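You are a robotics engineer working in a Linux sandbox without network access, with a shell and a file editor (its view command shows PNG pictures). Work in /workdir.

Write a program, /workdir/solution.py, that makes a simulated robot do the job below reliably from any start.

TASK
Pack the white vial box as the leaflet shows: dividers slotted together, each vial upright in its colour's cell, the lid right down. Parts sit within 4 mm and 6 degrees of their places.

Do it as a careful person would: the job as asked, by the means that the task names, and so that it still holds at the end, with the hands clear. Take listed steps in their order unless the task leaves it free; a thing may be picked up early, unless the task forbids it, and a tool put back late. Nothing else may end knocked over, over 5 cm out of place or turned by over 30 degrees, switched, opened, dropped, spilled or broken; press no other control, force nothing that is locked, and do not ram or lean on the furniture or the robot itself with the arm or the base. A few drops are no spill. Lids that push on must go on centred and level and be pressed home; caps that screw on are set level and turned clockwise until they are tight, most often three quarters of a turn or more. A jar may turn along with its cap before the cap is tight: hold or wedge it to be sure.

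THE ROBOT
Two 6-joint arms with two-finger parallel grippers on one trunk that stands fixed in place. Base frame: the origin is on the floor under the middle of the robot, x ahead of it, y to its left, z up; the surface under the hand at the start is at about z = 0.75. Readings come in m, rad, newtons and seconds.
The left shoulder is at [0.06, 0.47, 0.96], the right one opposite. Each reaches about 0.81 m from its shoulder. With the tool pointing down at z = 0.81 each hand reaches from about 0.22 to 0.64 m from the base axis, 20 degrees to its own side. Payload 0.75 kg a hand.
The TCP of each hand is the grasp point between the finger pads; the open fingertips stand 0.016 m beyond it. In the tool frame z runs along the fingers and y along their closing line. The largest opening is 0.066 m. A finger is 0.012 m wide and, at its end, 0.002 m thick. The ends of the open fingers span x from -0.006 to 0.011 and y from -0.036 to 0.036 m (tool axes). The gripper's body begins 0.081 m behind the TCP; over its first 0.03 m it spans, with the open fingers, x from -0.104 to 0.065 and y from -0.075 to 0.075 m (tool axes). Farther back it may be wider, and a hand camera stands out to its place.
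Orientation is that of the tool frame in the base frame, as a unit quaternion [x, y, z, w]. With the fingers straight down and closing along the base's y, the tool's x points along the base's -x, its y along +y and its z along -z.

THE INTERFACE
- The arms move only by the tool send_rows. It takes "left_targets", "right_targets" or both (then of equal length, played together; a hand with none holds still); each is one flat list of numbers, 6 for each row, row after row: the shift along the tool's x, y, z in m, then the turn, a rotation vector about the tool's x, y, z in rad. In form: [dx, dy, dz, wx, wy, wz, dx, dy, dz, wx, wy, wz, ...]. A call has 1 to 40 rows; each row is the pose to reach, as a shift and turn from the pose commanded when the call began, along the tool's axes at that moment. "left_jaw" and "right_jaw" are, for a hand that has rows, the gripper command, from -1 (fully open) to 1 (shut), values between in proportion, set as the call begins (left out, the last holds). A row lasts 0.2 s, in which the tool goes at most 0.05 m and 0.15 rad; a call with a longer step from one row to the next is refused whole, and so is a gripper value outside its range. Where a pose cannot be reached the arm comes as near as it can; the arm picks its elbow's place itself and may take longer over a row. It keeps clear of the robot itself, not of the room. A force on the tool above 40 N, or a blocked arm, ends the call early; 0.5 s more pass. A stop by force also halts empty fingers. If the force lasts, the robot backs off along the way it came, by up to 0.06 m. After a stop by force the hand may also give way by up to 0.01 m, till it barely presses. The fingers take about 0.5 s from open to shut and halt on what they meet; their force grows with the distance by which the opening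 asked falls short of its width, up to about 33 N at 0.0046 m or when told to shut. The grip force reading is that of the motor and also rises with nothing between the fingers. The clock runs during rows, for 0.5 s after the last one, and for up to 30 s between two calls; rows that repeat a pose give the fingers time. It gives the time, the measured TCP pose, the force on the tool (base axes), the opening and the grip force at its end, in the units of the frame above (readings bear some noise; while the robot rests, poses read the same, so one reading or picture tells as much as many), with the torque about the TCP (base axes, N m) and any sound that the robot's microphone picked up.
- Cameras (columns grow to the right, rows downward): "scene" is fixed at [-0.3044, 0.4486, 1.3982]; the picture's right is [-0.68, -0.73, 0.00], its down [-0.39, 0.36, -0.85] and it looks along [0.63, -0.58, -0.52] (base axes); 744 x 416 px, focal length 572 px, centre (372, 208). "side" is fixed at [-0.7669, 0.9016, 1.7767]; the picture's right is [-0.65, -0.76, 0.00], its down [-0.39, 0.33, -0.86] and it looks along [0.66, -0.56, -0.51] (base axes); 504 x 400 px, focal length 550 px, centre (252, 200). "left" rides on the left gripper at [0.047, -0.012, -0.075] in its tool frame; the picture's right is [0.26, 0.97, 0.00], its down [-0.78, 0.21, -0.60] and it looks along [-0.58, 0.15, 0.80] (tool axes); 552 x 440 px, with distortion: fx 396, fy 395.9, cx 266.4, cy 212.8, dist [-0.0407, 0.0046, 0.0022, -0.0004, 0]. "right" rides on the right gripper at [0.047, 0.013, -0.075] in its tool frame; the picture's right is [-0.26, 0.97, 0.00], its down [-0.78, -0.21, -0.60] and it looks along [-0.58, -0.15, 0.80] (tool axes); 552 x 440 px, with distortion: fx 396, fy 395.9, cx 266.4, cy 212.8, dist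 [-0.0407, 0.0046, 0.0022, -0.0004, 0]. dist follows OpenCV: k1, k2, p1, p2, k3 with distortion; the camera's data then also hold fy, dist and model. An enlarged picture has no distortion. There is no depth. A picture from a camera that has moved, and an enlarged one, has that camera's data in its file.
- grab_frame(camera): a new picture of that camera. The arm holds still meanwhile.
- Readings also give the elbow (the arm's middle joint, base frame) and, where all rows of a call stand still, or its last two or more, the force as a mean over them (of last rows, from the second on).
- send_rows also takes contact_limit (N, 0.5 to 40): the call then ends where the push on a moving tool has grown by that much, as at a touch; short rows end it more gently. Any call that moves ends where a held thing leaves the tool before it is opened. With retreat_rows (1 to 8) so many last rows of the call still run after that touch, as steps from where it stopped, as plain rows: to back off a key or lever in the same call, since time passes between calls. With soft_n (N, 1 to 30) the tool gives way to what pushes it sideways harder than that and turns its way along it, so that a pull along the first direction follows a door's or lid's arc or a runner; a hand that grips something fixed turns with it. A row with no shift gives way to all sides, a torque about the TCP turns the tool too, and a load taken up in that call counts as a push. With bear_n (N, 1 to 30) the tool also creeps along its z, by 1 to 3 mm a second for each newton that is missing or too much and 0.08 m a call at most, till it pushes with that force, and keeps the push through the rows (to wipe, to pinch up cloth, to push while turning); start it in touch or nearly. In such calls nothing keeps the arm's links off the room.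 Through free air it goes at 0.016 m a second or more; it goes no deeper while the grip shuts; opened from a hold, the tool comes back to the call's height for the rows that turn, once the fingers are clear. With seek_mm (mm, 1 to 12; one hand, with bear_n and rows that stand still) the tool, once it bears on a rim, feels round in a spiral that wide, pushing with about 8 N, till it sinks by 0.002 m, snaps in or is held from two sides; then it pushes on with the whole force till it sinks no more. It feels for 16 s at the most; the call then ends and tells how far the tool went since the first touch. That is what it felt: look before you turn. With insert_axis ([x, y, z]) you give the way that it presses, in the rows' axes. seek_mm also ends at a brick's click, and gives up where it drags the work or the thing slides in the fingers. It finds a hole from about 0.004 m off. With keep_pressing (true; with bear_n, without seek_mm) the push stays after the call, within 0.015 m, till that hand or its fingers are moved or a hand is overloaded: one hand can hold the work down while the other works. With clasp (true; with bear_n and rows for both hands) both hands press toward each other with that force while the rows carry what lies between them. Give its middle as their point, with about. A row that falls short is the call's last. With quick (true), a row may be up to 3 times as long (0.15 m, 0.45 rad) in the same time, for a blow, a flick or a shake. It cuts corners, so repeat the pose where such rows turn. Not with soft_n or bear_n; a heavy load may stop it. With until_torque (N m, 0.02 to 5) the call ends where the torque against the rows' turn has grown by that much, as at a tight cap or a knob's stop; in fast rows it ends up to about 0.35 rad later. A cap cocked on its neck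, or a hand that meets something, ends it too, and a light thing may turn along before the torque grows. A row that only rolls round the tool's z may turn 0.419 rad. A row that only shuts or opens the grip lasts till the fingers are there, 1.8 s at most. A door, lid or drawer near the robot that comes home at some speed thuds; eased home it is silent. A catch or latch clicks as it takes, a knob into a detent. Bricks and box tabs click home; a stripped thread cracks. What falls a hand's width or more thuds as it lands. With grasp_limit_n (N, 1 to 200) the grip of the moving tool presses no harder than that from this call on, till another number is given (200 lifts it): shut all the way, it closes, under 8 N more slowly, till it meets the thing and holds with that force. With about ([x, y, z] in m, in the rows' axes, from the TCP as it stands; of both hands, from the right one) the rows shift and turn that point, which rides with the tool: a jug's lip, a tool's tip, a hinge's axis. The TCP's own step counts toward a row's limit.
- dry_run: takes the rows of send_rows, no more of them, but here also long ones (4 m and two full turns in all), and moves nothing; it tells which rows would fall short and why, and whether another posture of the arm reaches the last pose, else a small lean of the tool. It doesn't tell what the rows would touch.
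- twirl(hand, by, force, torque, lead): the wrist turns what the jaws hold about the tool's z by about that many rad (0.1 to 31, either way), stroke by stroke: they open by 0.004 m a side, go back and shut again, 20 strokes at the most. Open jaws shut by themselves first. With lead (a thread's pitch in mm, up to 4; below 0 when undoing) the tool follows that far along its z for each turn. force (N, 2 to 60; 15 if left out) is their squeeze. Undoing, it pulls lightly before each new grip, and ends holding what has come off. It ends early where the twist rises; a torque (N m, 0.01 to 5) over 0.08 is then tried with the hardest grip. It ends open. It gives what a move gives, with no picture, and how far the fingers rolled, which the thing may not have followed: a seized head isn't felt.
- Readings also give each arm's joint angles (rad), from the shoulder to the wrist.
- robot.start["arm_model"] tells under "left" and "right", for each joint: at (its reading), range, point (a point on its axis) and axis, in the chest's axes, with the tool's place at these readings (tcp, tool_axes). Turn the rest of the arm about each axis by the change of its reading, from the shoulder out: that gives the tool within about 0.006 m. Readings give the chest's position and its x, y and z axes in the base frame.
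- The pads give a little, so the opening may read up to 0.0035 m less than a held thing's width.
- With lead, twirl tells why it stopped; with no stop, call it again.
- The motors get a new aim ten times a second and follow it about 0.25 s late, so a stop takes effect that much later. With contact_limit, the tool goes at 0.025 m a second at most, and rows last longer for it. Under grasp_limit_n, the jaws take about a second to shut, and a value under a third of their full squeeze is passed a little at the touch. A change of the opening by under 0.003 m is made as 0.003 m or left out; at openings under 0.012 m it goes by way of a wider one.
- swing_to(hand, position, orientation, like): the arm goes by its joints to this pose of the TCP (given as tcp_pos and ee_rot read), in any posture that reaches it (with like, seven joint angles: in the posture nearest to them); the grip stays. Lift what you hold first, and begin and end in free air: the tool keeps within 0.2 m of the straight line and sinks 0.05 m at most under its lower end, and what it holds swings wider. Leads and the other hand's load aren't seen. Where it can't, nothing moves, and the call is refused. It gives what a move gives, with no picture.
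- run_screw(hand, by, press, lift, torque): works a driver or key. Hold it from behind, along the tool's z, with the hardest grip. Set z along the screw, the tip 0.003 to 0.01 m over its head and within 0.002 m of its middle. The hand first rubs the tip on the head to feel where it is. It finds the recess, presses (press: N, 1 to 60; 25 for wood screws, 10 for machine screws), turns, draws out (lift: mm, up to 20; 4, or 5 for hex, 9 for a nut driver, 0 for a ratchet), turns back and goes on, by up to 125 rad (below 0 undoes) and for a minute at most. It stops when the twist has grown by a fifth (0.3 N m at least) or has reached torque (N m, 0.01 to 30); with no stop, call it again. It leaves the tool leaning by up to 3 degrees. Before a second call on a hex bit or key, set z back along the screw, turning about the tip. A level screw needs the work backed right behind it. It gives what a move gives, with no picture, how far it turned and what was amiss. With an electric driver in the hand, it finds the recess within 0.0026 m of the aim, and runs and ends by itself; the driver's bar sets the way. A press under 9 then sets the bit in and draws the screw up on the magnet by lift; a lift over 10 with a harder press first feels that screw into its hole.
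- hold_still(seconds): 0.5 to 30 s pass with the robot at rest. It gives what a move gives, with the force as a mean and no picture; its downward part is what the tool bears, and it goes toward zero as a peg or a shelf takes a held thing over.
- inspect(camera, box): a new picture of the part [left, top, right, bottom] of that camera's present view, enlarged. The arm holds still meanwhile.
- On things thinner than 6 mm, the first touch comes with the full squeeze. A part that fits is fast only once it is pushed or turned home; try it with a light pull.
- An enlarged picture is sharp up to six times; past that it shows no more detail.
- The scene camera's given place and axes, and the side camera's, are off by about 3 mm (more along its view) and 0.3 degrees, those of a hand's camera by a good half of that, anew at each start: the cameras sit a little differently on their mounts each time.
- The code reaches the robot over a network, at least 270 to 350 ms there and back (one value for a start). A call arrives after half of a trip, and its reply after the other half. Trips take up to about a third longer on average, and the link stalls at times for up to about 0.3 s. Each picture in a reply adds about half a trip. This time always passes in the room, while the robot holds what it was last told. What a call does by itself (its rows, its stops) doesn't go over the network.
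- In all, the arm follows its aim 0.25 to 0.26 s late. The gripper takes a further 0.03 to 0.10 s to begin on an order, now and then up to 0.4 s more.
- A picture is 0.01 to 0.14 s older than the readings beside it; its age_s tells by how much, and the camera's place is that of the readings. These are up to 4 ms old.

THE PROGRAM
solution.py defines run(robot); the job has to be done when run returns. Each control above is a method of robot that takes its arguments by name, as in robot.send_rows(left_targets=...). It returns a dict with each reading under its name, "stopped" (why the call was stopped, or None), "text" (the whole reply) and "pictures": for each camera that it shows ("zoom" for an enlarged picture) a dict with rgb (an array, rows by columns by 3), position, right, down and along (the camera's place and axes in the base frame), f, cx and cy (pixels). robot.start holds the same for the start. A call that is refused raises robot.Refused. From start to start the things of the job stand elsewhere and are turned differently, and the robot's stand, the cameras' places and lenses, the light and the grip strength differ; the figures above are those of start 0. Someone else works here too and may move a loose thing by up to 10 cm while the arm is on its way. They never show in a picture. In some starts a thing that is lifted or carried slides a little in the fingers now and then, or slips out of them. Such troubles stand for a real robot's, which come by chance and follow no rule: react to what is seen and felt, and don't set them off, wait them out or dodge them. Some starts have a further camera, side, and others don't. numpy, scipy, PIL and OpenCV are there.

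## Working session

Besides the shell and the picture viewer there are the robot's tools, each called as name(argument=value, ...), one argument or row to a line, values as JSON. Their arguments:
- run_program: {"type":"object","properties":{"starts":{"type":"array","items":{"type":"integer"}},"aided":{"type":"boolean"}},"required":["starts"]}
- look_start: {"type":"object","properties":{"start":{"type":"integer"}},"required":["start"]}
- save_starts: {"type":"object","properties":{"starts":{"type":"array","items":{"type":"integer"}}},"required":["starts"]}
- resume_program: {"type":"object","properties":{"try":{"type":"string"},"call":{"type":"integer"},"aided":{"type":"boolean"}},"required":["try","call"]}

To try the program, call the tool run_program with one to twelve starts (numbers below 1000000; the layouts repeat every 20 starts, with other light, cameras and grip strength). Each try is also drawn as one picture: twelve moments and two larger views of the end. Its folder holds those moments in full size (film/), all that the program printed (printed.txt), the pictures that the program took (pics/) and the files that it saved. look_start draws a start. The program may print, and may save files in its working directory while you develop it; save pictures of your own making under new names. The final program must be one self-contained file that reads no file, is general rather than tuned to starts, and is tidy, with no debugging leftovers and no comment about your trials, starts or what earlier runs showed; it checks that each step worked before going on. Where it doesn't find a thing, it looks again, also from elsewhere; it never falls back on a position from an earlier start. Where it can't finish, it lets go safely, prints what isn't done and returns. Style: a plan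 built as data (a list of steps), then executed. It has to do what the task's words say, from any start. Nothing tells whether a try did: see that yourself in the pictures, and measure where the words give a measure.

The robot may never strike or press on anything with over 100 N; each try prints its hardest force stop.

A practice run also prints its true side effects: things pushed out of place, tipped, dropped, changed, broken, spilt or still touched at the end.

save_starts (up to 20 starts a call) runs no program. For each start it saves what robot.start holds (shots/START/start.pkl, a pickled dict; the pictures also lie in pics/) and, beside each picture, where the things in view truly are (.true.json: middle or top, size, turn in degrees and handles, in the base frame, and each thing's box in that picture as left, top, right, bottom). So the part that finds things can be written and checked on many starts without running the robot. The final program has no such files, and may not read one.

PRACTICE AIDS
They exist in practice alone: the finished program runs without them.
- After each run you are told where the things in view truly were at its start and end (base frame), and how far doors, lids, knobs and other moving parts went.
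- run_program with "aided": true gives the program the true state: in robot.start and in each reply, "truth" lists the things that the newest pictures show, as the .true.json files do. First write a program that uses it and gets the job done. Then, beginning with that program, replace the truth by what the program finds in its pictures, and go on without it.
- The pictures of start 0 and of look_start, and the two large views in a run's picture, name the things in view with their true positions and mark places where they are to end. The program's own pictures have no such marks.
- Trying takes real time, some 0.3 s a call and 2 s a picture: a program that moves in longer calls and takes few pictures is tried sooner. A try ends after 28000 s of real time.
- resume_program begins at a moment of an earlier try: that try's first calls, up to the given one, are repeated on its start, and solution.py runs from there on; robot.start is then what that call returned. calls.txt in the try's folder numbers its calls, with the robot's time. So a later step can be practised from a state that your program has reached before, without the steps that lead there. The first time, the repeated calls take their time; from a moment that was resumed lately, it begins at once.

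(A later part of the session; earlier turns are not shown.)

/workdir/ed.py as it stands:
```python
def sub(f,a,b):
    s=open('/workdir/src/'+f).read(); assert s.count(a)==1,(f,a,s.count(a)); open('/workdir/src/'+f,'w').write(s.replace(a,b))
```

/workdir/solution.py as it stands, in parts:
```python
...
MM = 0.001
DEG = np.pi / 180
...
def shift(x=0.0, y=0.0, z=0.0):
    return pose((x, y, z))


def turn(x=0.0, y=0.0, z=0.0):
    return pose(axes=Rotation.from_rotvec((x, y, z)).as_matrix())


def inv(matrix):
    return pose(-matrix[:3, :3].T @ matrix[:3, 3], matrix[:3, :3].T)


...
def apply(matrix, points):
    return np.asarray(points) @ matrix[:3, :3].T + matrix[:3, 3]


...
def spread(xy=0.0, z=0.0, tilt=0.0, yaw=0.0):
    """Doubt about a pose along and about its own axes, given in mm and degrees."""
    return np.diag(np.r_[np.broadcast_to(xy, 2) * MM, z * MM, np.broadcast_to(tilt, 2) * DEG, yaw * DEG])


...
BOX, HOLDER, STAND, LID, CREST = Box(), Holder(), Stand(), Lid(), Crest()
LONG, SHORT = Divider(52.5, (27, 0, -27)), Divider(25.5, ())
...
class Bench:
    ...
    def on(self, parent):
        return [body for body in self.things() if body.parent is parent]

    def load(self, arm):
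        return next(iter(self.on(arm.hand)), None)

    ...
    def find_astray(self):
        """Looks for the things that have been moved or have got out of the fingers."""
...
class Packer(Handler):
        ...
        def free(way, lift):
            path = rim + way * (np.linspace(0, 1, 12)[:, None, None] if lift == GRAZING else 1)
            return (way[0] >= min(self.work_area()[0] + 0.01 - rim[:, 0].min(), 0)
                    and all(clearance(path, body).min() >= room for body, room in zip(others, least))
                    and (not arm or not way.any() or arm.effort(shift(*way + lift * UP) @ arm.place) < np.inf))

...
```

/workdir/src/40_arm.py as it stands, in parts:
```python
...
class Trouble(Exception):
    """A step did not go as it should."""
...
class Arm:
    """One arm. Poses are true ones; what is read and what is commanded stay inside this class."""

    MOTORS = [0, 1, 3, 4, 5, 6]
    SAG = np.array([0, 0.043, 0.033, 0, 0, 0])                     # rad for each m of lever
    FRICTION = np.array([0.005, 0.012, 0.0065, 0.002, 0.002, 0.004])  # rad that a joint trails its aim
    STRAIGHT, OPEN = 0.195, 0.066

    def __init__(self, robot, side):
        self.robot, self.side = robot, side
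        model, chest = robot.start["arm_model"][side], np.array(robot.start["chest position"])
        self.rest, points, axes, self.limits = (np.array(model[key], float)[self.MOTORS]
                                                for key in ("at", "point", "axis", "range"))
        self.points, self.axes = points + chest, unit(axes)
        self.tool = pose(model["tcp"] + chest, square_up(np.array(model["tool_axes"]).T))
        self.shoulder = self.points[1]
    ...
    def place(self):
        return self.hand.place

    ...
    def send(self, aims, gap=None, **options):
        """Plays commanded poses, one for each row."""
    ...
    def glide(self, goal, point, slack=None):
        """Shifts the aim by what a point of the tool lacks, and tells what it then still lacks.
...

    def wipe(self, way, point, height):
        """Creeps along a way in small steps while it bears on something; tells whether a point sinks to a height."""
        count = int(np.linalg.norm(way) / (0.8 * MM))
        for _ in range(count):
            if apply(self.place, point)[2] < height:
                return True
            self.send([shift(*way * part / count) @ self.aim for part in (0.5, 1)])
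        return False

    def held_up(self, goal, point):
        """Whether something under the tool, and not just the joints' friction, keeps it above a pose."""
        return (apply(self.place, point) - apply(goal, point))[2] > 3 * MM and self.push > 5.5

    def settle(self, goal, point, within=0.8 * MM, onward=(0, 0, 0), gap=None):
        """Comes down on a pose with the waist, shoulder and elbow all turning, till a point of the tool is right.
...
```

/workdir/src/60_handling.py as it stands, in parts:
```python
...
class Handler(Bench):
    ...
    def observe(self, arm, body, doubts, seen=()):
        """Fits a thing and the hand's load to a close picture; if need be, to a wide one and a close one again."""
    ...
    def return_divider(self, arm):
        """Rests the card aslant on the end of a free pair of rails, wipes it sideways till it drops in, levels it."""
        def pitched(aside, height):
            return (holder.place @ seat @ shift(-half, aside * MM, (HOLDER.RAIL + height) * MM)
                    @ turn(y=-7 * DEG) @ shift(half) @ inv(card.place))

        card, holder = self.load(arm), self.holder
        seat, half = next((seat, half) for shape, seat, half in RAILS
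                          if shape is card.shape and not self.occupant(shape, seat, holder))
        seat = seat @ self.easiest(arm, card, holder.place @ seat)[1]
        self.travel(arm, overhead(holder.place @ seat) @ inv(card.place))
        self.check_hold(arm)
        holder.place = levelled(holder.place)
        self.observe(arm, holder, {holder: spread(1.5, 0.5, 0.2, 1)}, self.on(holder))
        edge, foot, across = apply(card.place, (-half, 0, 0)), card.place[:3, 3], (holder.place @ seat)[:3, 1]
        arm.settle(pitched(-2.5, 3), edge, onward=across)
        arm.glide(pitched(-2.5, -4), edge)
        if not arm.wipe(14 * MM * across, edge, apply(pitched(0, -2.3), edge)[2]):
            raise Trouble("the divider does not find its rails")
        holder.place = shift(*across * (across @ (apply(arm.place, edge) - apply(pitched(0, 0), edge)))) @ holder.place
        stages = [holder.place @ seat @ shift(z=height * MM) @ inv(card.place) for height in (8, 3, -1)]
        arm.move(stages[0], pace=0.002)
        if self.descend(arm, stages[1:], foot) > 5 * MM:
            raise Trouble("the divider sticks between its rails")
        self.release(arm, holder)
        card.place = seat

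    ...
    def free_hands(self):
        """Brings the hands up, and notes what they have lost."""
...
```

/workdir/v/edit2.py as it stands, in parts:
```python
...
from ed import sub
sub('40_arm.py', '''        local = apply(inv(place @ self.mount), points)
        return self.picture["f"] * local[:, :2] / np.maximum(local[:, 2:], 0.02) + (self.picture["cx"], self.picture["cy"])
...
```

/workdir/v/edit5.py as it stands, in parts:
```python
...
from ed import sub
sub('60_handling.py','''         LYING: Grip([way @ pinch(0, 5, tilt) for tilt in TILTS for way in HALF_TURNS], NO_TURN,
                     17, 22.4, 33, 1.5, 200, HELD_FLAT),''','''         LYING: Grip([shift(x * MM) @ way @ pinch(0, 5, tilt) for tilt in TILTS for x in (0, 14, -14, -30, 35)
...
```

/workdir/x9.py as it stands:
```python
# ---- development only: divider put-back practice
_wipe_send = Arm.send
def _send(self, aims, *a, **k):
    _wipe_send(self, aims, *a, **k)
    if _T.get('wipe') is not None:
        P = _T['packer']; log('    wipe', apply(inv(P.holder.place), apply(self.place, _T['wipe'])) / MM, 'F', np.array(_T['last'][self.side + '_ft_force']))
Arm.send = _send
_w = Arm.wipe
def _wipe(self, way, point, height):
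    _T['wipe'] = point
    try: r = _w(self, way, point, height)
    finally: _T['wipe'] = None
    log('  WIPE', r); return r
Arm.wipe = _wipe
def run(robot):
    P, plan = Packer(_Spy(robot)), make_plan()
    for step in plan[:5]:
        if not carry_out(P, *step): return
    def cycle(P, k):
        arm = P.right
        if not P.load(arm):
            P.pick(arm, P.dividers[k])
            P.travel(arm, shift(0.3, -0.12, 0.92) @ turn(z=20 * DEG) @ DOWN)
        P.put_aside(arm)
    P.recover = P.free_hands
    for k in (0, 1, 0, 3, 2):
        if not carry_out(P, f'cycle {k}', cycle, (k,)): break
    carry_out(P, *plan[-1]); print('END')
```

```bash
cd /workdir && python3 - <<'EOF'
from ed import sub
sub('40_arm.py', '''    def wipe(self, way, point, height):
        """Creeps along a way in small steps while it bears on something; tells whether a point sinks to a height."""
        count = int(np.linalg.norm(way) / (0.8 * MM))
        for _ in range(count):
            if apply(self.place, point)[2] < height:
                return True
            self.send([shift(*way * part / count) @ self.aim for part in (0.5, 1)])
        return False
''', '''    def wipe(self, step, count):
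        """Creeps on step by step for as long as the tool bears on something; tells whether it has come free."""
        for _ in range(count):
            if self.push > self.BEARING:
                self.send([shift(*step * part) @ self.aim for part in (0.5, 1)])
        return self.push <= self.BEARING
''')
sub('40_arm.py', "and self.push > 5.5", "and self.push > self.BEARING")
sub('40_arm.py', '''    STRAIGHT, OPEN = 0.195, 0.066
''', '''    BEARING = 5.5                                                  # N that friction alone does not show
    STRAIGHT, OPEN = 0.195, 0.066
''')
sub('60_handling.py', '''        """Rests the card aslant on the end of a free pair of rails, wipes it sideways till it drops in, levels it."""
        def pitched(aside, height):
            return (holder.place @ seat @ shift(-half, aside * MM, (HOLDER.RAIL + height) * MM)
                    @ turn(y=-7 * DEG) @ shift(half) @ inv(card.place))

''', '''        """Rests the card aslant on the end of a free pair of rails, wipes it outward till it drops in, levels it."""
''')
sub('60_handling.py', '''        self.observe(arm, holder, {holder: spread(1.5, 0.5, 0.2, 1)}, self.on(holder))
        edge, foot, across = apply(card.place, (-half, 0, 0)), card.place[:3, 3], (holder.place @ seat)[:3, 1]
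        arm.settle(pitched(-2.5, 3), edge, onward=across)
        arm.glide(pitched(-2.5, -4), edge)
        if not arm.wipe(14 * MM * across, edge, apply(pitched(0, -2.3), edge)[2]):
            raise Trouble("the divider does not find its rails")
        holder.place = shift(*across * (across @ (apply(arm.place, edge) - apply(pitched(0, 0), edge)))) @ holder.place
        stages = [holder.place @ seat @ shift(z=height * MM) @ inv(card.place) for height in (8, 3, -1)]
''', '''        self.observe(arm, holder, {holder: spread(3, 0.5, 0.2, 1)}, self.on(holder))
        rails, edge, foot = holder.place @ seat, apply(card.place, (-half, 0, 0)), card.place[:3, 3]
        outward = rails[:3, 1] * np.copysign(1, rails[:3, 1] @ (rails[:3, 3] - arm.shoulder))
        resting = (shift(*-3.5 * MM * outward) @ rails @ shift(-half, 0, HOLDER.RAIL * MM)
                   @ turn(y=-7 * DEG) @ shift(half) @ inv(card.place))
        arm.settle(shift(z=3 * MM) @ resting, edge, 1.5 * MM, outward)
        arm.glide(shift(z=-3.5 * MM) @ resting, edge)
        if not arm.wipe(0.8 * MM * outward, 15):
            raise Trouble("the divider does not find its rails")
        holder.place = shift(*outward * (outward @ (apply(arm.place, edge) - rails[:3, 3]))) @ holder.place
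        stages = [holder.place @ seat @ shift(z=height * MM) @ inv(card.place) for height in (8, 3, -1)]
''')
s=open('x9.py').read()
s=s.replace('''def _wipe(self, way, point, height):
    _T['wipe'] = point
    try: r = _w(self, way, point, height)
''','''def _wipe(self, step, count):
    card = _T['packer'].load(self); _T['wipe'] = apply(card.place, (-0.03 if card.shape is LONG else -0.0159, 0, 0))
    try: r = _w(self, step, count)
''').replace("    P.recover = P.free_hands\n","    P.recover = lambda: (P.free_hands(), P.find_astray())\n")
open('x9.py','w').write(s)
EOF
python3 build.py dbg.py x9.py && python3 -c "import ast;ast.parse(open('solution.py').read())"
```

```text
(no output)
```

run_program(
  starts=[194,3,8,16,5,10],
)

```text
start 194: the program ran to its end; ended at 399 s after 210 calls; force stops 0; side effects: none; picture: runs/045_start194/film.png
truly, at the start (base frame, m): white vial box middle [0.37, -0.1, 0.778], turned -90.0 degrees; long card divider middle [0.313, -0.325, 0.78], turned -90.0 degrees; short card divider middle [0.248, -0.278, 0.78], turned -90.0 degrees; short card divider middle [0.248, -0.344, 0.78], turned -90.0 degrees; short card divider middle [0.248, -0.41, 0.78], turned -90.0 degrees; white box lid middle [0.449, -0.349, 0.78], turned 143.0 degrees; red sealed vial middle [0.372, 0.165, 0.793], turned -90.0 degrees; red sealed vial middle [0.308, 0.115, 0.793], turned -90.0 degrees; yellow sealed vial middle [0.308, 0.215, 0.793], turned -90.0 degrees; yellow sealed vial middle [0.372, 0.065, 0.793], turned -90.0 degrees; green sealed vial middle [0.295, -0.105, 0.789], turned -141.0 degrees; green sealed vial middle [0.354, 0.255, 0.789], turned -146.0 degrees; blue sealed vial middle [0.372,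 0.115, 0.793], turned -90.0 degrees; blue sealed vial middle [0.308, 0.165, 0.793], turned -90.0 degrees; vial stand middle [0.34, 0.14, 0.761], turned -90.0 degrees; divider holder middle [0.323, -0.345, 0.759], turned -90.0 degrees
truly, at the end (base frame, m): white vial box middle [0.37, -0.1, 0.778], turned -90.0 degrees; long card divider middle [0.312, -0.325, 0.78], turned -90.0 degrees; short card divider middle [0.248, -0.278, 0.78], turned 90.0 degrees; short card divider middle [0.247, -0.345, 0.78], turned -91.0 degrees; short card divider middle [0.247, -0.41, 0.78], turned -91.0 degrees; white box lid middle [0.45, -0.349, 0.779], turned 143.0 degrees; red sealed vial middle [0.372, 0.165, 0.793], turned -90.0 degrees; red sealed vial middle [0.308, 0.115, 0.793], turned -90.0 degrees; yellow sealed vial middle [0.308, 0.215, 0.793], turned -90.0 degrees; yellow sealed vial middle [0.372, 0.065, 0.793], turned -90.0 degrees; green sealed vial middle [0.295, -0.105, 0.789], turned -141.0 degrees; green sealed vial middle [0.354, 0.255, 0.789], turned -146.0 degrees; blue sealed vial middle [0.372, 0.115, 0.793], turned -90.0 degrees; blue sealed vial middle [0.308, 0.165, 0.793], turned -90.0 degrees; divider holder middle [0.322, -0.345, 0.759], turned -90.0 degrees; vial stand middle [0.34, 0.14, 0.761], turned -90.0 degrees
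END

start 3: the program ran to its end; ended at 391 s after 210 calls; force stops 0; side effects: none; picture: runs/045_start3/film.png
truly, at the start (base frame, m): white vial box middle [0.366, -0.039, 0.778], turned -94.0 degrees; long card divider middle [0.315, -0.268, 0.78], turned -96.0 degrees; short card divider middle [0.254, -0.216, 0.78], turned -96.0 degrees; short card divider middle [0.248, -0.281, 0.78], turned -96.0 degrees; short card divider middle [0.242, -0.347, 0.78], turned -96.0 degrees; white box lid middle [0.49, -0.211, 0.775], turned 91.0 degrees; red sealed vial middle [0.372, 0.215, 0.793], turned -90.0 degrees; red sealed vial middle [0.308, 0.165, 0.793], turned -90.0 degrees; yellow sealed vial middle [0.308, 0.265, 0.793], turned -90.0 degrees; yellow sealed vial middle [0.28, 0.029, 0.789], turned -179.0 degrees; green sealed vial middle [0.236, 0.064, 0.789], turned -6.0 degrees; green sealed vial middle [0.324, 0.372, 0.789], turned 143.0 degrees; blue sealed vial middle [0.372, 0.165, 0.793], turned -90.0 degrees; blue sealed vial middle [0.308, 0.215, 0.793], turned -90.0 degrees; vial stand middle [0.34, 0.19, 0.761], turned -90.0 degrees; vial box leaflet middle [0.58, 0.23, 0.883], turned -94.0 degrees
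truly, at the end (base frame, m): white vial box middle [0.366, -0.039, 0.778], turned -94.0 degrees; long card divider middle [0.312, -0.261, 0.78], turned -96.0 degrees; short card divider middle [0.252, -0.208, 0.78], turned -96.0 degrees; short card divider middle [0.245, -0.277, 0.78], turned -95.0 degrees; short card divider middle [0.239, -0.342, 0.78], turned -96.0 degrees; white box lid middle [0.49, -0.211, 0.775], turned 91.0 degrees; red sealed vial middle [0.372, 0.215, 0.793], turned -90.0 degrees; red sealed vial middle [0.308, 0.165, 0.793], turned -90.0 degrees; yellow sealed vial middle [0.308, 0.265, 0.793], turned -90.0 degrees; yellow sealed vial middle [0.28, 0.029, 0.789], turned -179.0 degrees; green sealed vial middle [0.236, 0.064, 0.789], turned -6.0 degrees; green sealed vial middle [0.324, 0.372, 0.789], turned 143.0 degrees; blue sealed vial middle [0.372, 0.165, 0.793], turned -90.0 degrees; blue sealed vial middle [0.308, 0.215, 0.793], turned -90.0 degrees; divider holder middle [0.32, -0.283, 0.759], turned -96.0 degrees; vial stand middle [0.34, 0.19, 0.761], turned -90.0 degrees
END

start 8: the program ran to its end; ended at 457 s after 231 calls; force stops 0; side effects: none; picture: runs/045_start8/film.png
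truly, at the start (base frame, m): white vial box middle [0.423, -0.21, 0.778], turned -91.0 degrees; long card divider middle [0.354, -0.421, 0.78], turned -114.0 degrees; short card divider middle [0.313, -0.353, 0.78], turned -114.0 degrees; short card divider middle [0.286, -0.413, 0.78], turned -114.0 degrees; short card divider middle [0.26, -0.474, 0.78], turned -114.0 degrees; white box lid middle [0.445, -0.481, 0.78], turned 57.0 degrees; red sealed vial middle [0.422, 0.065, 0.793], turned -90.0 degrees; red sealed vial middle [0.358, 0.015, 0.793], turned -90.0 degrees; yellow sealed vial middle [0.358, 0.115, 0.793], turned -90.0 degrees; yellow sealed vial middle [0.415, -0.096, 0.789], turned 68.0 degrees; green sealed vial middle [0.358, -0.035, 0.793], turned -90.0 degrees; green sealed vial middle [0.422, 0.115, 0.793], turned -90.0 degrees; blue sealed vial middle [0.422, 0.015, 0.793], turned -90.0 degrees; blue sealed vial middle [0.358, 0.065, 0.793], turned -90.0 degrees; vial stand middle [0.39, 0.04, 0.761], turned -90.0 degrees; divider holder middle [0.355, -0.444, 0.759], turned -114.0 degrees
truly, at the end (base frame, m): white vial box middle [0.423, -0.21, 0.778], turned -91.0 degrees; long card divider middle [0.355, -0.42, 0.78], turned -114.0 degrees; short card divider middle [0.314, -0.352, 0.78], turned 66.0 degrees; short card divider middle [0.287, -0.412, 0.78], turned 66.0 degrees; short card divider middle [0.261, -0.472, 0.78], turned -114.0 degrees; white box lid middle [0.446, -0.481, 0.78], turned 57.0 degrees; red sealed vial middle [0.422, 0.065, 0.793], turned -90.0 degrees; red sealed vial middle [0.358, 0.015, 0.793], turned -90.0 degrees; yellow sealed vial middle [0.358, 0.115, 0.793], turned -90.0 degrees; yellow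 sealed vial middle [0.415, -0.096, 0.789], turned 68.0 degrees; green sealed vial middle [0.358, -0.035, 0.793], turned -90.0 degrees; green sealed vial middle [0.422, 0.115, 0.793], turned -90.0 degrees; blue sealed vial middle [0.422, 0.015, 0.793], turned -90.0 degrees; blue sealed vial middle [0.358, 0.065, 0.793], turned -90.0 degrees; divider holder middle [0.355, -0.443, 0.759], turned -114.0 degrees; headspace cap middle [0.605, -0.41, 0.821], turned -90.0 degrees
END

start 16: the program ran to its end; ended at 365 s after 215 calls; force stops 0; side effects: none; picture: runs/045_start16/film.png
truly, at the start (base frame, m): white vial box middle [0.369, -0.025, 0.778], turned -75.0 degrees; long card divider middle [0.308, -0.22, 0.78], turned -97.0 degrees; short card divider middle [0.249, -0.167, 0.78], turned -97.0 degrees; short card divider middle [0.241, -0.233, 0.78], turned -97.0 degrees; short card divider middle [0.233, -0.298, 0.78], turned -97.0 degrees; white box lid middle [0.434, -0.291, 0.779], turned 98.0 degrees; red sealed vial middle [0.372, 0.265, 0.793], turned -90.0 degrees; red sealed vial middle [0.308, 0.215, 0.793], turned -90.0 degrees; yellow sealed vial middle [0.308, 0.315, 0.793], turned -90.0 degrees; yellow sealed vial middle [0.372, 0.165, 0.793], turned -90.0 degrees; green sealed vial middle [0.229, 0.015, 0.789], turned 134.0 degrees; green sealed vial middle [0.348, 0.381, 0.789], turned 130.0 degrees; blue sealed vial middle [0.372, 0.215, 0.793], turned -90.0 degrees; blue sealed vial middle [0.308, 0.265, 0.793], turned -90.0 degrees; vial box leaflet middle [0.573, 0.285, 0.883], turned -81.0 degrees; divider holder middle [0.316, -0.241, 0.759], turned -97.0 degrees
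truly, at the end (base frame, m): white vial box middle [0.369, -0.025, 0.778], turned -75.0 degrees; long card divider middle [0.306, -0.218, 0.78], turned -97.0 degrees; short card divider middle [0.247, -0.165, 0.78], turned -97.0 degrees; short card divider middle [0.239, -0.231, 0.78], turned -97.0 degrees; short card divider middle [0.231, -0.296, 0.78], turned -97.0 degrees; white box lid middle [0.433, -0.29, 0.779], turned 99.0 degrees; red sealed vial middle [0.372, 0.265, 0.793], turned -90.0 degrees; red sealed vial middle [0.308, 0.215, 0.793], turned -90.0 degrees; yellow sealed vial middle [0.308, 0.315, 0.793], turned -90.0 degrees; yellow sealed vial middle [0.372, 0.165, 0.793], turned -90.0 degrees; green sealed vial middle [0.229, 0.015, 0.789], turned 134.0 degrees; green sealed vial middle [0.348, 0.381, 0.789], turned 130.0 degrees; blue sealed vial middle [0.372, 0.215, 0.793], turned -90.0 degrees; blue sealed vial middle [0.308, 0.265, 0.793], turned -90.0 degrees; vial stand middle [0.34, 0.24, 0.761], turned -90.0 degrees; divider holder middle [0.313, -0.24, 0.759], turned -97.0 degrees
END

start 5: the program ran to its end; ended at 381 s after 211 calls; force stops 0; side effects: none; picture: runs/045_start5/film.png
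truly, at the start (base frame, m): white vial box middle [0.42, -0.2, 0.778], turned -90.0 degrees; long card divider middle [0.362, -0.41, 0.78], turned -82.0 degrees; short card divider middle [0.291, -0.374, 0.78], turned -82.0 degrees; short card divider middle [0.301, -0.439, 0.78], turned -82.0 degrees; short card divider middle [0.31, -0.505, 0.78], turned -82.0 degrees; white box lid middle [0.493, -0.366, 0.78], turned 169.0 degrees; red sealed vial middle [0.422, 0.065, 0.793], turned -90.0 degrees; red sealed vial middle [0.358, 0.015, 0.793], turned -90.0 degrees; yellow sealed vial middle [0.358, 0.115, 0.793], turned -90.0 degrees; yellow sealed vial middle [0.301, -0.137, 0.789], turned 163.0 degrees; green sealed vial middle [0.358, -0.035, 0.793], turned -90.0 degrees; green sealed vial middle [0.422, 0.115, 0.793], turned -90.0 degrees; blue sealed vial middle [0.422, 0.015, 0.793], turned -90.0 degrees; blue sealed vial middle [0.358, 0.065, 0.793], turned -90.0 degrees; vial stand middle [0.39, 0.04, 0.761], turned -90.0 degrees; headspace cap middle [0.605, -0.41, 0.821], turned -90.0 degrees
truly, at the end (base frame, m): white vial box middle [0.42, -0.2, 0.778], turned -90.0 degrees; long card divider middle [0.36, -0.41, 0.78], turned 98.0 degrees; short card divider middle [0.289, -0.374, 0.78], turned -82.0 degrees; short card divider middle [0.298, -0.439, 0.78], turned -82.0 degrees; short card divider middle [0.308, -0.506, 0.78], turned -82.0 degrees; white box lid middle [0.494, -0.367, 0.779], turned 169.0 degrees; red sealed vial middle [0.422, 0.065, 0.793], turned -90.0 degrees; red sealed vial middle [0.358, 0.015, 0.793], turned -90.0 degrees; yellow sealed vial middle [0.358, 0.115, 0.793], turned -90.0 degrees; yellow sealed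 vial middle [0.301, -0.137, 0.789], turned 163.0 degrees; green sealed vial middle [0.358, -0.035, 0.793], turned -90.0 degrees; green sealed vial middle [0.422, 0.115, 0.793], turned -90.0 degrees; blue sealed vial middle [0.422, 0.015, 0.793], turned -90.0 degrees; blue sealed vial middle [0.358, 0.065, 0.793], turned -90.0 degrees; divider holder middle [0.373, -0.43, 0.759], turned -82.0 degrees; headspace cap middle [0.605, -0.41, 0.821], turned -90.0 degrees
END

start 10: the program ran to its end; ended at 399 s after 219 calls; force stops 0; side effects: none; picture: runs/045_start10/film.png
truly, at the start (base frame, m): white vial box middle [0.368, 0.0, 0.778], turned -108.0 degrees; long card divider middle [0.336, -0.219, 0.78], turned -85.0 degrees; short card divider middle [0.267, -0.18, 0.78], turned -85.0 degrees; short card divider middle [0.274, -0.245, 0.78], turned -85.0 degrees; white box lid middle [0.464, -0.231, 0.78], turned 33.0 degrees; red sealed vial middle [0.372, 0.265, 0.793], turned -90.0 degrees; red sealed vial middle [0.308, 0.215, 0.793], turned -90.0 degrees; yellow sealed vial middle [0.308, 0.315, 0.793], turned -90.0 degrees; yellow sealed vial middle [0.372, 0.165, 0.793], turned -90.0 degrees; green sealed vial middle [0.279, 0.109, 0.789], turned -152.0 degrees; green sealed vial middle [0.369, 0.354, 0.789], turned 104.0 degrees; blue sealed vial middle [0.372, 0.215, 0.793], turned -90.0 degrees; blue sealed vial middle [0.308, 0.265, 0.793], turned -90.0 degrees; divider holder middle [0.348, -0.238, 0.759], turned -85.0 degrees; vial cap middle [0.554, -0.093, 0.782], turned -90.0 degrees; vial cap middle [0.554, -0.05, 0.782], turned -90.0 degrees
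truly, at the end (base frame, m): white vial box middle [0.368, 0.0, 0.778], turned -108.0 degrees; long card divider middle [0.337, -0.217, 0.78], turned -85.0 degrees; short card divider middle [0.268, -0.179, 0.78], turned -85.0 degrees; short card divider middle [0.275, -0.242, 0.78], turned 95.0 degrees; short card divider middle [0.28, -0.309, 0.78], turned 95.0 degrees; white box lid middle [0.466, -0.231, 0.78], turned 33.0 degrees; red sealed vial middle [0.372, 0.265, 0.793], turned -90.0 degrees; red sealed vial middle [0.308, 0.215, 0.793], turned -90.0 degrees; yellow sealed vial middle [0.308, 0.315, 0.793], turned -90.0 degrees; yellow sealed vial middle [0.372, 0.165, 0.793], turned -90.0 degrees; green sealed vial middle [0.279, 0.109, 0.789], turned -152.0 degrees; green sealed vial middle [0.369, 0.354, 0.789], turned 104.0 degrees; blue sealed vial middle [0.372, 0.215, 0.793], turned -90.0 degrees; blue sealed vial middle [0.308, 0.265, 0.793], turned -90.0 degrees; vial stand middle [0.34, 0.24, 0.761], turned -90.0 degrees; divider holder middle [0.349, -0.237, 0.759], turned -85.0 degrees
END
```

```bash
cd /workdir && for s in 194 3 8 16 5 10; do echo -n "$s: "; awk '/ wipe /{n++} /WIPE/{printf "%d(%s) ", n, $NF; n=0}' runs/045_start$s/log.txt; echo; grep " holder  \[" runs/045_start$s/log.txt | awk 'NR%2==0' | sed 's/.*holder//' | cut -c1-70; done; grep -A12 "WIPE" runs/045_start3/log.txt | cut -c1-150 | head -60
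```

```text
194: 7(True) 7(True) 6(True) 4(True) 4(True) 
  [-0.3 -1.   0.1  0.2  0.   0.3] ev 0.63 weak 0.30 n [77  3  0]
  [ 0.6 -0.4  0.2  0.   0.2  0.2] ev 0.74 weak 0.75 n [73 44  0]
  [-0.9 -0.7  0.   0.2 -0.  -0. ] ev 0.64 weak 0.45 n [79  3  0]
  [ 0.7  0.4 -0.1  0.   0.  -0.6] ev 0.73 weak 0.81 n [40 32  0]
  [ 1.2 -0.3 -0.   0.1  0.  -0.4] ev 0.57 weak 0.00 n [62  0  0]
3: 6(True) 7(True) 5(True) 6(True) 4(True) 
  [ 0.4 -0.  -0.4 -0.  -0.  -0.6] ev 0.65 weak 0.00 n [83  0  0]
  [ 0.2  0.7  0.2 -0.2 -0.2  0.1] ev 0.72 weak 0.71 n [67 44  0]
  [ 0.5  0.  -0.3  0.  -0.  -0.5] ev 0.61 weak 0.00 n [83  0  0]
  [ 0.6  1.2 -0.3 -0.   0.  -0.4] ev 0.62 weak 0.60 n [63 31  0]
  [-1.1 -0.  -0.3 -0.1 -0.  -0.1] ev 0.64 weak 0.00 n [90  0  0]
8: 8(True) 3(True) 7(True) 4(True) 4(True) 
  [-0.2 -0.2 -0.   0.2 -0.  -0.1] ev 0.63 weak 0.17 n [90  1  0]
  [ 1.1  0.7  0.1 -0.2 -0.2 -0.1] ev 0.76 weak 0.80 n [66 44  0]
  [-1.6  0.2 -0.2  0.  -0.   0.1] ev 0.60 weak 0.00 n [91  0  0]
  [-0.  -0.4 -0.1  0.1  0.  -0.2] ev 0.71 weak 0.76 n [41 32  0]
  [ 0.3  1.   0.3 -0.1 -0.  -0.1] ev 0.59 weak 0.00 n [93  0  0]
16: 7(True) 8(True) 7(True) 8(True) 5(True) 
  [-0.1 -0.5 -0.   0.1 -0.  -0.5] ev 0.62 weak 0.00 n [69  0  0]
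  [ 0.   0.  -0.  -0.  -0.3  0.1] ev 0.75 weak 0.78 n [73 45  0]
  [-0.1 -0.3  0.1  0.1 -0.  -0.5] ev 0.66 weak 0.00 n [69  0  0]
  [ 0.9 -0.4 -0.2  0.1  0.  -0.3] ev 0.70 weak 0.74 n [53 31  0]
  [-1.6  0.3  0.2 -0.1 -0.  -0.2] ev 0.72 weak 0.00 n [84  0  0]
5: 6(True) 5(True) 7(True) 4(True) 5(True) 
  [-1.1 -0.2  0.2  0.2  0.   0.3] ev 0.69 weak 0.16 n [80  2  0]
  [-1.   1.   0.5 -0.1  0.1  0.4] ev 0.60 weak 0.55 n [69  5  0]
  [-1.7 -0.6  0.2  0.3 -0.   0.4] ev 0.59 weak 0.05 n [70  4  0]
  [-0.5  0.1 -0.1  0.   0.  -0.3] ev 0.72 weak 0.79 n [42 31  0]
  [-1.5  0.5  0.5 -0.1 -0.   0.1] ev 0.55 weak 0.00 n [62  0  0]
10: 6(True) 9(True) 9(True) 4(True) 9(True) 
  [-1.  -0.9  0.3  0.1 -0.  -0.1] ev 0.60 weak 0.00 n [76  0  0]
  [ 0.7 -0.9  0.2 -0.   0.  -0.5] ev 0.74 weak 0.74 n [68 45  0]
  [-0.2 -0.8  0.2  0.1 -0.  -0.4] ev 0.59 weak 0.00 n [78  0  0]
  [-0.7  0.3 -0.1  0.1  0.  -0.3] ev 0.67 weak 0.70 n [42 31  0]
  [-1.9 -0.5  0.5 -0.2 -0.  -0.4] ev 0.69 weak 0.00 n [94  0  0]
[ 76   164]   WIPE True
[ 78   172]   move r [ 306. -304.  817.] lean 1 miss [0.7 2.1 0.8] [ 0.1 -0.2 -0.1] gap 1.0
[ 79   173]   glide z 8.0 miss [ 0.6  0.8 -0.5] rot [ 0.1 -0.2 -0. ] F [-3.8 -3.2  0.9]
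[ 80   174]   glide z 5.2 miss [-1.  -0.7 -1.6] rot [ 0.1 -0.1 -0. ] F [-3.9 -5.3  6.6]
[ 81   176]   grip r 13.1 -> 13.0 0.0
[ 82   178]   move r [ 307. -303.  831.] lean 1 miss [ 0.1  0.4 -0.4] [ 0.  -0.   0.3] gap 13.0
[ 83   179]   move r [ 307. -303.  866.] lean 1 miss [-0.1 -0.1 -1.3] [-0.  -0.1 -0.2] gap 13.0
[ 83   179] ==== cycle 1
[ 84   180]   move r [ 248. -227.  866.] lean 0 miss [0.4 3.3 1.4] [ 0.1 -0.2  0.2] gap 65.5
[ 86   182]   o03 r holder  [-0.5  0.4 -0.2 -0.  -0.1  0.3] ev 0.66 weak 0.70 n [39 26  0]
[ 86   182]   o03 r short  [ 0.1  0.1 -0.   0.  -0.  -0. ] ev 0.59 weak 0.42 n [28  3 30]
[ 87   184]   move r [ 256. -226.  837.] lean 0 miss [-1.4  1.3 -0.5] [ 0.1 -0.1 -0.1] gap 14.0
[ 88   186]   glide z 64.7 miss [ 0.3 -0.7  0.1] rot [ 0.1 -0.1  0.1] F [ 2.4 -0.3  3.1]
--
[109   218]   WIPE True
[111   224]   move r [ 248. -226.  817.] lean 1 miss [-0.   2.8  1.6] [ 0.4 -0.4  0.1] gap 1.0
[112   225]   glide z 8.6 miss [ 0.6  0.5 -0.4] rot [ 0.4 -0.5 -0.1] F [-1.  -4.5  1. ]
[113   226]   glide z 6.0 miss [ 0.3 -1.1 -1.8] rot [ 0.2 -0.4  0.1] F [-1.2 -4.6  3.1]
[114   228]   grip r 13.1 -> 13.0 0.0
[115   229]   move r [ 248. -224.  832.] lean 1 miss [ 1.   1.1 -0.6] [-0.1  0.1 -0.1] gap 13.0
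[116   230]   move r [ 247. -226.  866.] lean 1 miss [ 0.9  1.6 -1.1] [-0.1 -0.1  0.1] gap 13.0
[116   230] ==== cycle 0
[117   232]   move r [ 307. -305.  866.] lean 0 miss [ 0.9  1.  -2.1] [-0.1  0.1 -0.2] gap 66.0
[119   234]   o05 r holder  [-0.2  0.3  0.2 -0.1 -0.2 -0. ] ev 0.70 weak 0.69 n [87 41  0]
[119   234]   o05 r long  [ 0.1 -0.2  0.   0.3  0.  -0.1] ev 0.54 weak 0.17 n [42  2 54]
[120   236]   move r [ 314. -307.  838.] lean 1 miss [ 0.4 -0.3  1.4] [-0.   0.1 -0.1] gap 14.5
[121   237]   glide z 65.2 miss [-0.8  0.7  0.1] rot [ 0.3 -0.  -0.2] F [1.7 0.8 2.6]
--
[140   268]   WIPE True
[142   276]   move r [ 304. -305.  816.] lean 1 miss [0.1 2.  0.9] [ 0.2 -0.2 -0.1] gap 1.0
[143   277]   glide z 8.6 miss [ 0.2  0.1 -0.9] rot [ 0.1 -0.1 -0.1] F [-2.6 -3.6  2. ]
[144   278]   glide z 5.4 miss [-0.4 -0.9 -1.6] rot [-0.1  0.1  0. ] F [-4.3 -5.2  9.2]
[145   280]   grip r 13.1 -> 13.0 0.0
[146   281]   move r [ 304. -305.  829.] lean 1 miss [ 0.3  0.3 -1.2] [-0.  -0.2  0.1] gap 13.0
[147   283]   move r [ 304. -305.  866.] lean 1 miss [1.1 0.7 0.4] [ 0.1  0.  -0. ] gap 13.0
[147   283] ==== cycle 3
[148   284]   move r [ 234. -358.  866.] lean 0 miss [-2.  -0.2 -0. ] [-0.3  0.5 -0.1] gap 65.8
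[150   286]   o07 r holder  [-1.   0.7 -0.9  0.1 -0.1  0.5] ev 0.58 weak 0.64 n [67  9  0]
[150   286]   o07 r short  [ 0.3  0.1  0.   0.3 -0.  -0.1] ev 0.65 weak 0.34 n [28  3 30]
[151   288]   move r [ 242. -360.  837.] lean 0 miss [-0.4  2.4  0.9] [ 0.1 -0.1  0.2] gap 14.0
[152   289]   glide z 64.0 miss [ 0.4 -1.2  0. ] rot [ 0.1 -0.2  0.3] F [2.5 0.1 2.8]
--
[172   322]   WIPE True
[174   332]   move r [ 234. -358.  817.] lean 0 miss [1.1 2.6 1. ] [ 0.4 -0.  -0.1] gap 1.0
[175   333]   glide z 7.2 miss [0.7 0.1 0.5] rot [ 0.4 -0.1 -0. ] F [-2.7 -3.2 -0.2]
[176   334]   glide z 4.9 miss [ 0.3 -0.2 -1.1] rot [ 0.6 -0.3  0. ] F [-2.7 -3.9  4.9]
[177   335]   grip r 13.1 -> 13.0 0.0
[178   337]   move r [ 235. -357.  832.] lean 1 miss [ 1.   0.6 -0.4] [-0.3  0.   0.2] gap 13.0
[179   338]   move r [ 234. -358.  866.] lean 1 miss [ 1.3  0.8 -0.4] [-0.2  0.4  0.4] gap 13.0
[179   338] ==== cycle 2
[180   340]   move r [ 240. -292.  866.] lean 0 miss [0.5 3.  0.3] [ 0.3 -0.2 -0. ] gap 65.8
[182   341]   o09 r holder  [ 0.7  0.2  0.   0.1  0.1 -0.4] ev 0.67 weak 0.00 n [85  0  0]
[182   341]   o09 r short  [ 1.5  0.2  0.  -0.  -0.  -0. ] ev 0.64 weak 0.41 n [28  3 30]
[183   343]   move r [ 247. -291.  838.] lean 0 miss [-1.5  2.3  0.2] [-0.  -0.2 -0. ] gap 14.0
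[184   345]   glide z 65.1 miss [ 0.7  0.3 -0.2] rot [-0.  -0.1  0.1] F [2.  0.2 2.1]
--
[202   374]   WIPE True
[204   383]   move r [ 239. -290.  817.] lean 4 miss [0.7 2.9 0.7] [ 0.2 -0.3  0. ] gap 1.0
[205   384]   glide z 8.6 miss [-0.1  1.5 -0.7] rot [ 0.3 -0.5  0.1] F [-3.2 -6.7  8.2]
[206   385]   glide z 5.9 miss [-1.9 -1.6 -2. ] rot [ 0.1 -0.2  0. ] F [-4.3 -7.4 16. ]
```

```bash
cd /workdir && python3 - <<'EOF'
from ed import sub
sub('60_handling.py', '''        if not arm.wipe(0.8 * MM * outward, 15):
            raise Trouble("the divider does not find its rails")
        holder.place = shift(*outward * (outward @ (apply(arm.place, edge) - rails[:3, 3]))) @ holder.place
''', '''        dropped = arm.wipe(0.8 * MM * outward, 15)
        beyond = outward @ (apply(arm.place, edge) - rails[:3, 3])
        if not dropped or beyond < -5 * MM:
            raise Trouble("the divider does not find its rails")
        holder.place = shift(*beyond * outward) @ holder.place
''')
EOF
for s in 194 3 8 16 5 10; do grep -B1 WIPE runs/045_start$s/log.txt | grep " wipe " | sed 's/.*wipe//; s/F.*//' | tr '\n' ' '; echo; done
python3 build.py && awk 'length>120' solution.py | wc -l; python3 -m pyflakes solution.py 2>&1 | head; sed -n 1,400p src/30_vision.py | sed -n 44,400p
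```

```text
 [-47.9  -9.3  14.2]   [-48.  -74.9  13.8]   [-48.2 -10.2  14.6]   [ 50.3 -76.1  14.1]   [-14.5 -76.   13.1]  
 [ 11.7 -11.1  13.6]   [-48.5 -75.8  13.5]   [ 11.6 -11.4  13.3]   [ 82.4 -76.   13.1]   [ 15.2 -76.   16.2]  
 [-48.2  -9.2  13.9]   [-49.8 -76.4  14.5]   [-48.7  -9.7  13.9]   [ 51.1 -75.3  14.8]   [ 16.6 -76.7  13.6]  
 [ 12.6 -10.2  12.3]   [-47.4 -74.2  12.7]   [ 12.  -10.1  11.7]   [ 84.  -74.2  14.7]   [ 17.4 -75.7  12.5]  
 [-49.  -11.   12.9]   [-80.1 -76.9  13.6]   [-49.3 -11.   13.4]   [ 50.8 -76.   17. ]   [-15.9 -76.4  14. ]  
 [12.4 -9.8 13. ]   [-49.3 -74.1  14.3]   [11.5 -9.4 13.6]   [ 50.9 -75.6  14.6]   [ 17.8 -74.8  14. ]  
0
python3.13: No module named pyflakes
    def world(self):
        return self.hand.world() @ self.mount

    def pixels(self, points):
        local = apply(inv(self.world()), points)
        return self.f * local[..., :2] / np.maximum(local[..., 2:], 1e-3) + self.centre

    def inside(self, pixels, margin=0):
        return ((pixels >= margin) & (pixels <= self.size - 1 - margin)).all(-1)

    def on_plane(self, pixels, height):
        camera = self.world()
        rays = np.concatenate([(np.asarray(pixels) - self.centre) / self.f,
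                               np.ones(np.shape(pixels)[:-1] + (1,))], -1) @ camera[:3, :3].T
        return camera[:3, 3] + rays * (height - camera[2, 3]) / np.minimum(rays[..., 2:], -1e-3)

    def flatten(self, image, frame, pitch, count):
        """The picture as it would lie on the frame's xy plane, count by count points about its origin."""
        plane = (inv(self.world()) @ frame)[:3, [0, 1, 3]]
        grid = np.array([[pitch, 0, -pitch * (count - 1) / 2], [0, pitch, -pitch * (count - 1) / 2], [0, 0, 1]])
        lens = np.array([[self.f, 0, self.centre[0]], [0, self.f, self.centre[1]], [0, 0, 1]])
        return cv2.warpPerspective(image, lens @ plane @ grid, (count, count),
                                   flags=cv2.INTER_LINEAR | cv2.WARP_INVERSE_MAP)

    def clear(self):
        """1 where the picture shows the bench, 0 where the fingers are in the way."""
        mask = np.zeros(self.size[::-1], np.uint8)
        mask[2:-2, 2:-2] = 1
        for corners in self.hand.shape.fingers:
            hull = cv2.convexHull(self.pixels(apply(self.hand.world(), corners)).astype(np.int32))
            cv2.fillConvexPoly(mask, hull, 0)
        return cv2.erode(mask, np.ones((7, 7), np.uint8)).astype(np.float32)

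    def colour(self):
        """The picture with its colour cast taken out; the bench's bright parts count as white."""
        rgb = cv2.GaussianBlur(self.rgb.astype(np.float32), (0, 0), 0.8)
        low = rgb.min(2)
        return rgb / np.median(rgb[low >= np.percentile(low, 80)], axis=0)

    def sample(self, image, pixels):
        grid = pixels.reshape(len(pixels), -1, 2).astype(np.float32)
        values = cv2.remap(image, grid[..., 0], grid[..., 1], cv2.INTER_LINEAR, borderMode=cv2.BORDER_REPLICATE)
        return values.reshape(pixels.shape[:-1] + image.shape[2:])


def hidden(points, eye, body, margin):
    """Which of the points the body's solids, grown by the margin, hide from the eye."""
    back = inv(body.world())
    eye, rays = apply(back, eye), (points - eye) @ back[:3, :3].T
    result = np.zeros(len(points), bool)
    for planes in body.shape.solids:
        gap, rate = margin - planes[:, 3] - planes[:, :3] @ eye, rays @ planes[:, :3].T
        cut = gap / np.where(np.abs(rate) < 1e-12, 1e-12, rate)
        enter = np.where(rate < 0, cut, 0).max(1)
        leave = np.where(rate >= 0, cut, 1).min(1)
        result |= enter < np.minimum(leave, 1)
    return result


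def chain(body):
    return [] if body is None else [body] + chain(body.parent)


class Probes:
    """Short scans across the edges that one body should show in one view."""

    REACH = 48

    def __init__(self, view, body, hiding, free, doubt, margin):
        camera, place = view.world(), body.world()
        eye = camera[:3, 3]
        points, along, bright = body.shape.outline(apply(inv(place), eye))
        axis = np.abs(along).argmax(1)
        points, along, bright = apply(place, points), along @ place[:3, :3].T, bright @ place[:3, :3].T
        keep = view.inside(view.pixels(points), 4) & (apply(inv(camera), points)[:, 2] > 0.02)
        for other in hiding:
            if keep.any() and other.shape is not None:
                keep[keep] = ~hidden(points[keep], eye, other, -0.1 * MM if other is body else margin)
        pixels = view.pixels(points)
        stretch = view.pixels(points + along) - pixels
        keep &= np.linalg.norm(stretch, axis=1) > 0.5
        points, bright, pixels, stretch, self.axis = (a[keep] for a in (points, bright, pixels, stretch, axis))
        self.view, self.body, self.pixels, self.count = view, body, pixels, len(points)
        if not self.count:
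            return
        self.normal = unit(stretch) @ np.array([[0, 1], [-1, 0]])
        self.weight = np.clip(np.linalg.norm(stretch, axis=1) / 4, 0.2, 1)
        local = apply(inv(camera), points)
        rate = np.c_[self.normal, -(self.normal * local[:, :2]).sum(1) / local[:, 2]] * view.f / local[:, 2:]
        rate = rate @ camera[:3, :3].T
        self.jacobian = np.zeros((self.count, 6 * len(free)))
        for k, item in enumerate(free):
            if item in chain(body):
                axes, origin = item.world()[:3, :3], item.world()[:3, 3]
                self.jacobian[:, 6 * k:6 * k + 6] = np.c_[rate @ axes, np.cross(points - origin, rate) @ axes]
        self.jacobian = self.jacobian @ doubt
        self.range = np.linalg.norm(self.jacobian, axis=1)
        self.scan(stretch, np.sign((rate * bright).sum(1)))

    def scan(self, stretch, polarity):
        """Marks the steps in tone along each scan, with their strength and exact place."""
        offsets = np.arange(-self.REACH - 2, self.REACH + 3)
        taps = np.linspace(-1, 1, 7)
        grid = (self.pixels[:, None, None] + offsets[None, :, None, None] * self.normal[:, None, None]
                + taps[None, None, :, None] * stretch[:, None, None])
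        tone = self.view.sample(self.view.tone, grid)
        slopes = (tone[:, 2:] - tone[:, :-2]) / 2
        slope = slopes.mean(2)
        size = np.sqrt((slope ** 2).mean(2))
        steady = np.clip(size - 0.5 * slopes.mean(3).std(2), 0, None)
        before, middle, after = size[:, :-2], size[:, 1:-1], size[:, 2:]
        peak = (middle > before) & (middle >= after) & self.view.inside(grid[:, 2:-2, 3], 1)
        agrees = polarity[:, None] * slope[:, 1:-1].mean(2) >= 0
        strength = steady[:, 1:-1] ** 2
        self.strength = peak * np.where(agrees, 1, 0.15) * strength / (strength + 0.018 ** 2)
        self.offset = offsets[2:-2] + np.clip((before - after) / (2 * (before - 2 * middle + after) - 1e-9), -0.5, 0.5)


def search(probes, start, tries):
    """The step, in units of doubt, that lays the scans best on edges, found by climbing from many first guesses."""
    jacobian, strength, offset, weight, reach = (np.concatenate([getattr(p, name) for p in probes])
                                                 for name in ("jacobian", "strength", "offset", "weight", "range"))
    count, width = strength.shape
    rows = np.arange(count)
    steps = np.random.default_rng(0).normal(size=(tries, len(start))) * np.linspace(0, 1.3, tries)[:, None]
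    widest = float(np.clip(np.median(reach) * 0.5, 1.5, 8)) if tries > 1 else 1.5
    outer = (jacobian[:, :, None] * jacobian[:, None, :]).reshape(count, -1)
    for blur in np.geomspace(widest, 0.9, 5):
        mass = gaussian_filter1d(strength, blur, axis=1, mode="constant") * blur * 2.5066
        target = gaussian_filter1d(strength * offset, blur, axis=1, mode="constant") * blur * 2.5066 / (mass + 1e-9)
        for _ in range(4):
            at = np.clip(np.rint(steps @ jacobian.T).astype(int) + width // 2, 0, width - 1)
            pull = weight * np.minimum(mass[rows, at], 1) / (blur ** 2 * 4)
            normal = (pull @ outer).reshape(len(steps), len(start), -1) + np.eye(len(start))
            steps = np.linalg.solve(normal, ((pull * target[rows, at]) @ jacobian - start)[..., None])[..., 0]
    at = np.clip(np.rint(steps @ jacobian.T).astype(int) + width // 2, 0, width - 1)
    hits = np.minimum(mass[rows, at], 1)
    best = np.argmax(hits @ weight - 0.5 * ((steps + start) ** 2).sum(1))
    for probe, own in zip(probes, np.split(hits[best], np.cumsum([probe.count for probe in probes]))):
        probe.hits = own
    return steps[best], np.linalg.inv(normal[best])


def fit(views, doubts, seen=(), hiding=(), tries=48):
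    """Moves each body within its doubt so that its edges, and those of the seen bodies, meet the pictures'.

    A doubt is a matrix whose columns are the likely steps along and about the body's own axes."""
    free, seen = list(doubts), list(dict.fromkeys([*doubts, *seen]))
    doubt = block_diag(*doubts.values())
    doubt = doubt[:, doubt.any(0)]
    probes, gone = [], np.zeros(doubt.shape[1])
    for attempts, margin in ((tries, 1.5 * MM), (max(tries // 3, 1), 1.0 * MM), (1, 0.7 * MM)):
        probes = [Probes(view, body, dict.fromkeys([view.hand, *seen, *hiding]), free, doubt, margin)
                  for view in views for body in seen]
        probes = [probe for probe in probes if probe.count]
        if not probes:
            break
        step, variance = search(probes, gone, attempts)
        gone = gone + step
        for body, own in zip(free, np.split(doubt, len(free))):
            body.place, body.variance = body.place @ from_step(own @ step), own @ variance @ own.T
    for body in seen:
        body.hits, body.samples = np.zeros(3), np.zeros(3)
    for probe in probes:
        probe.body.hits += np.bincount(probe.axis, probe.weight * probe.hits, 3)
        probe.body.samples += np.bincount(probe.axis, probe.weight, 3)
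    return probes


def evidence(*bodies):
    """The share of fitted bodies' edges that were found, marked down where few were in view."""
    return sum(body.hits.sum() for body in bodies) / (sum(body.samples.sum() for body in bodies) + 20)


def weakest(body):
    """The same for its edges along x or along y alone, whichever is less."""
    return (body.hits / (body.samples + 4))[:2].min()
```

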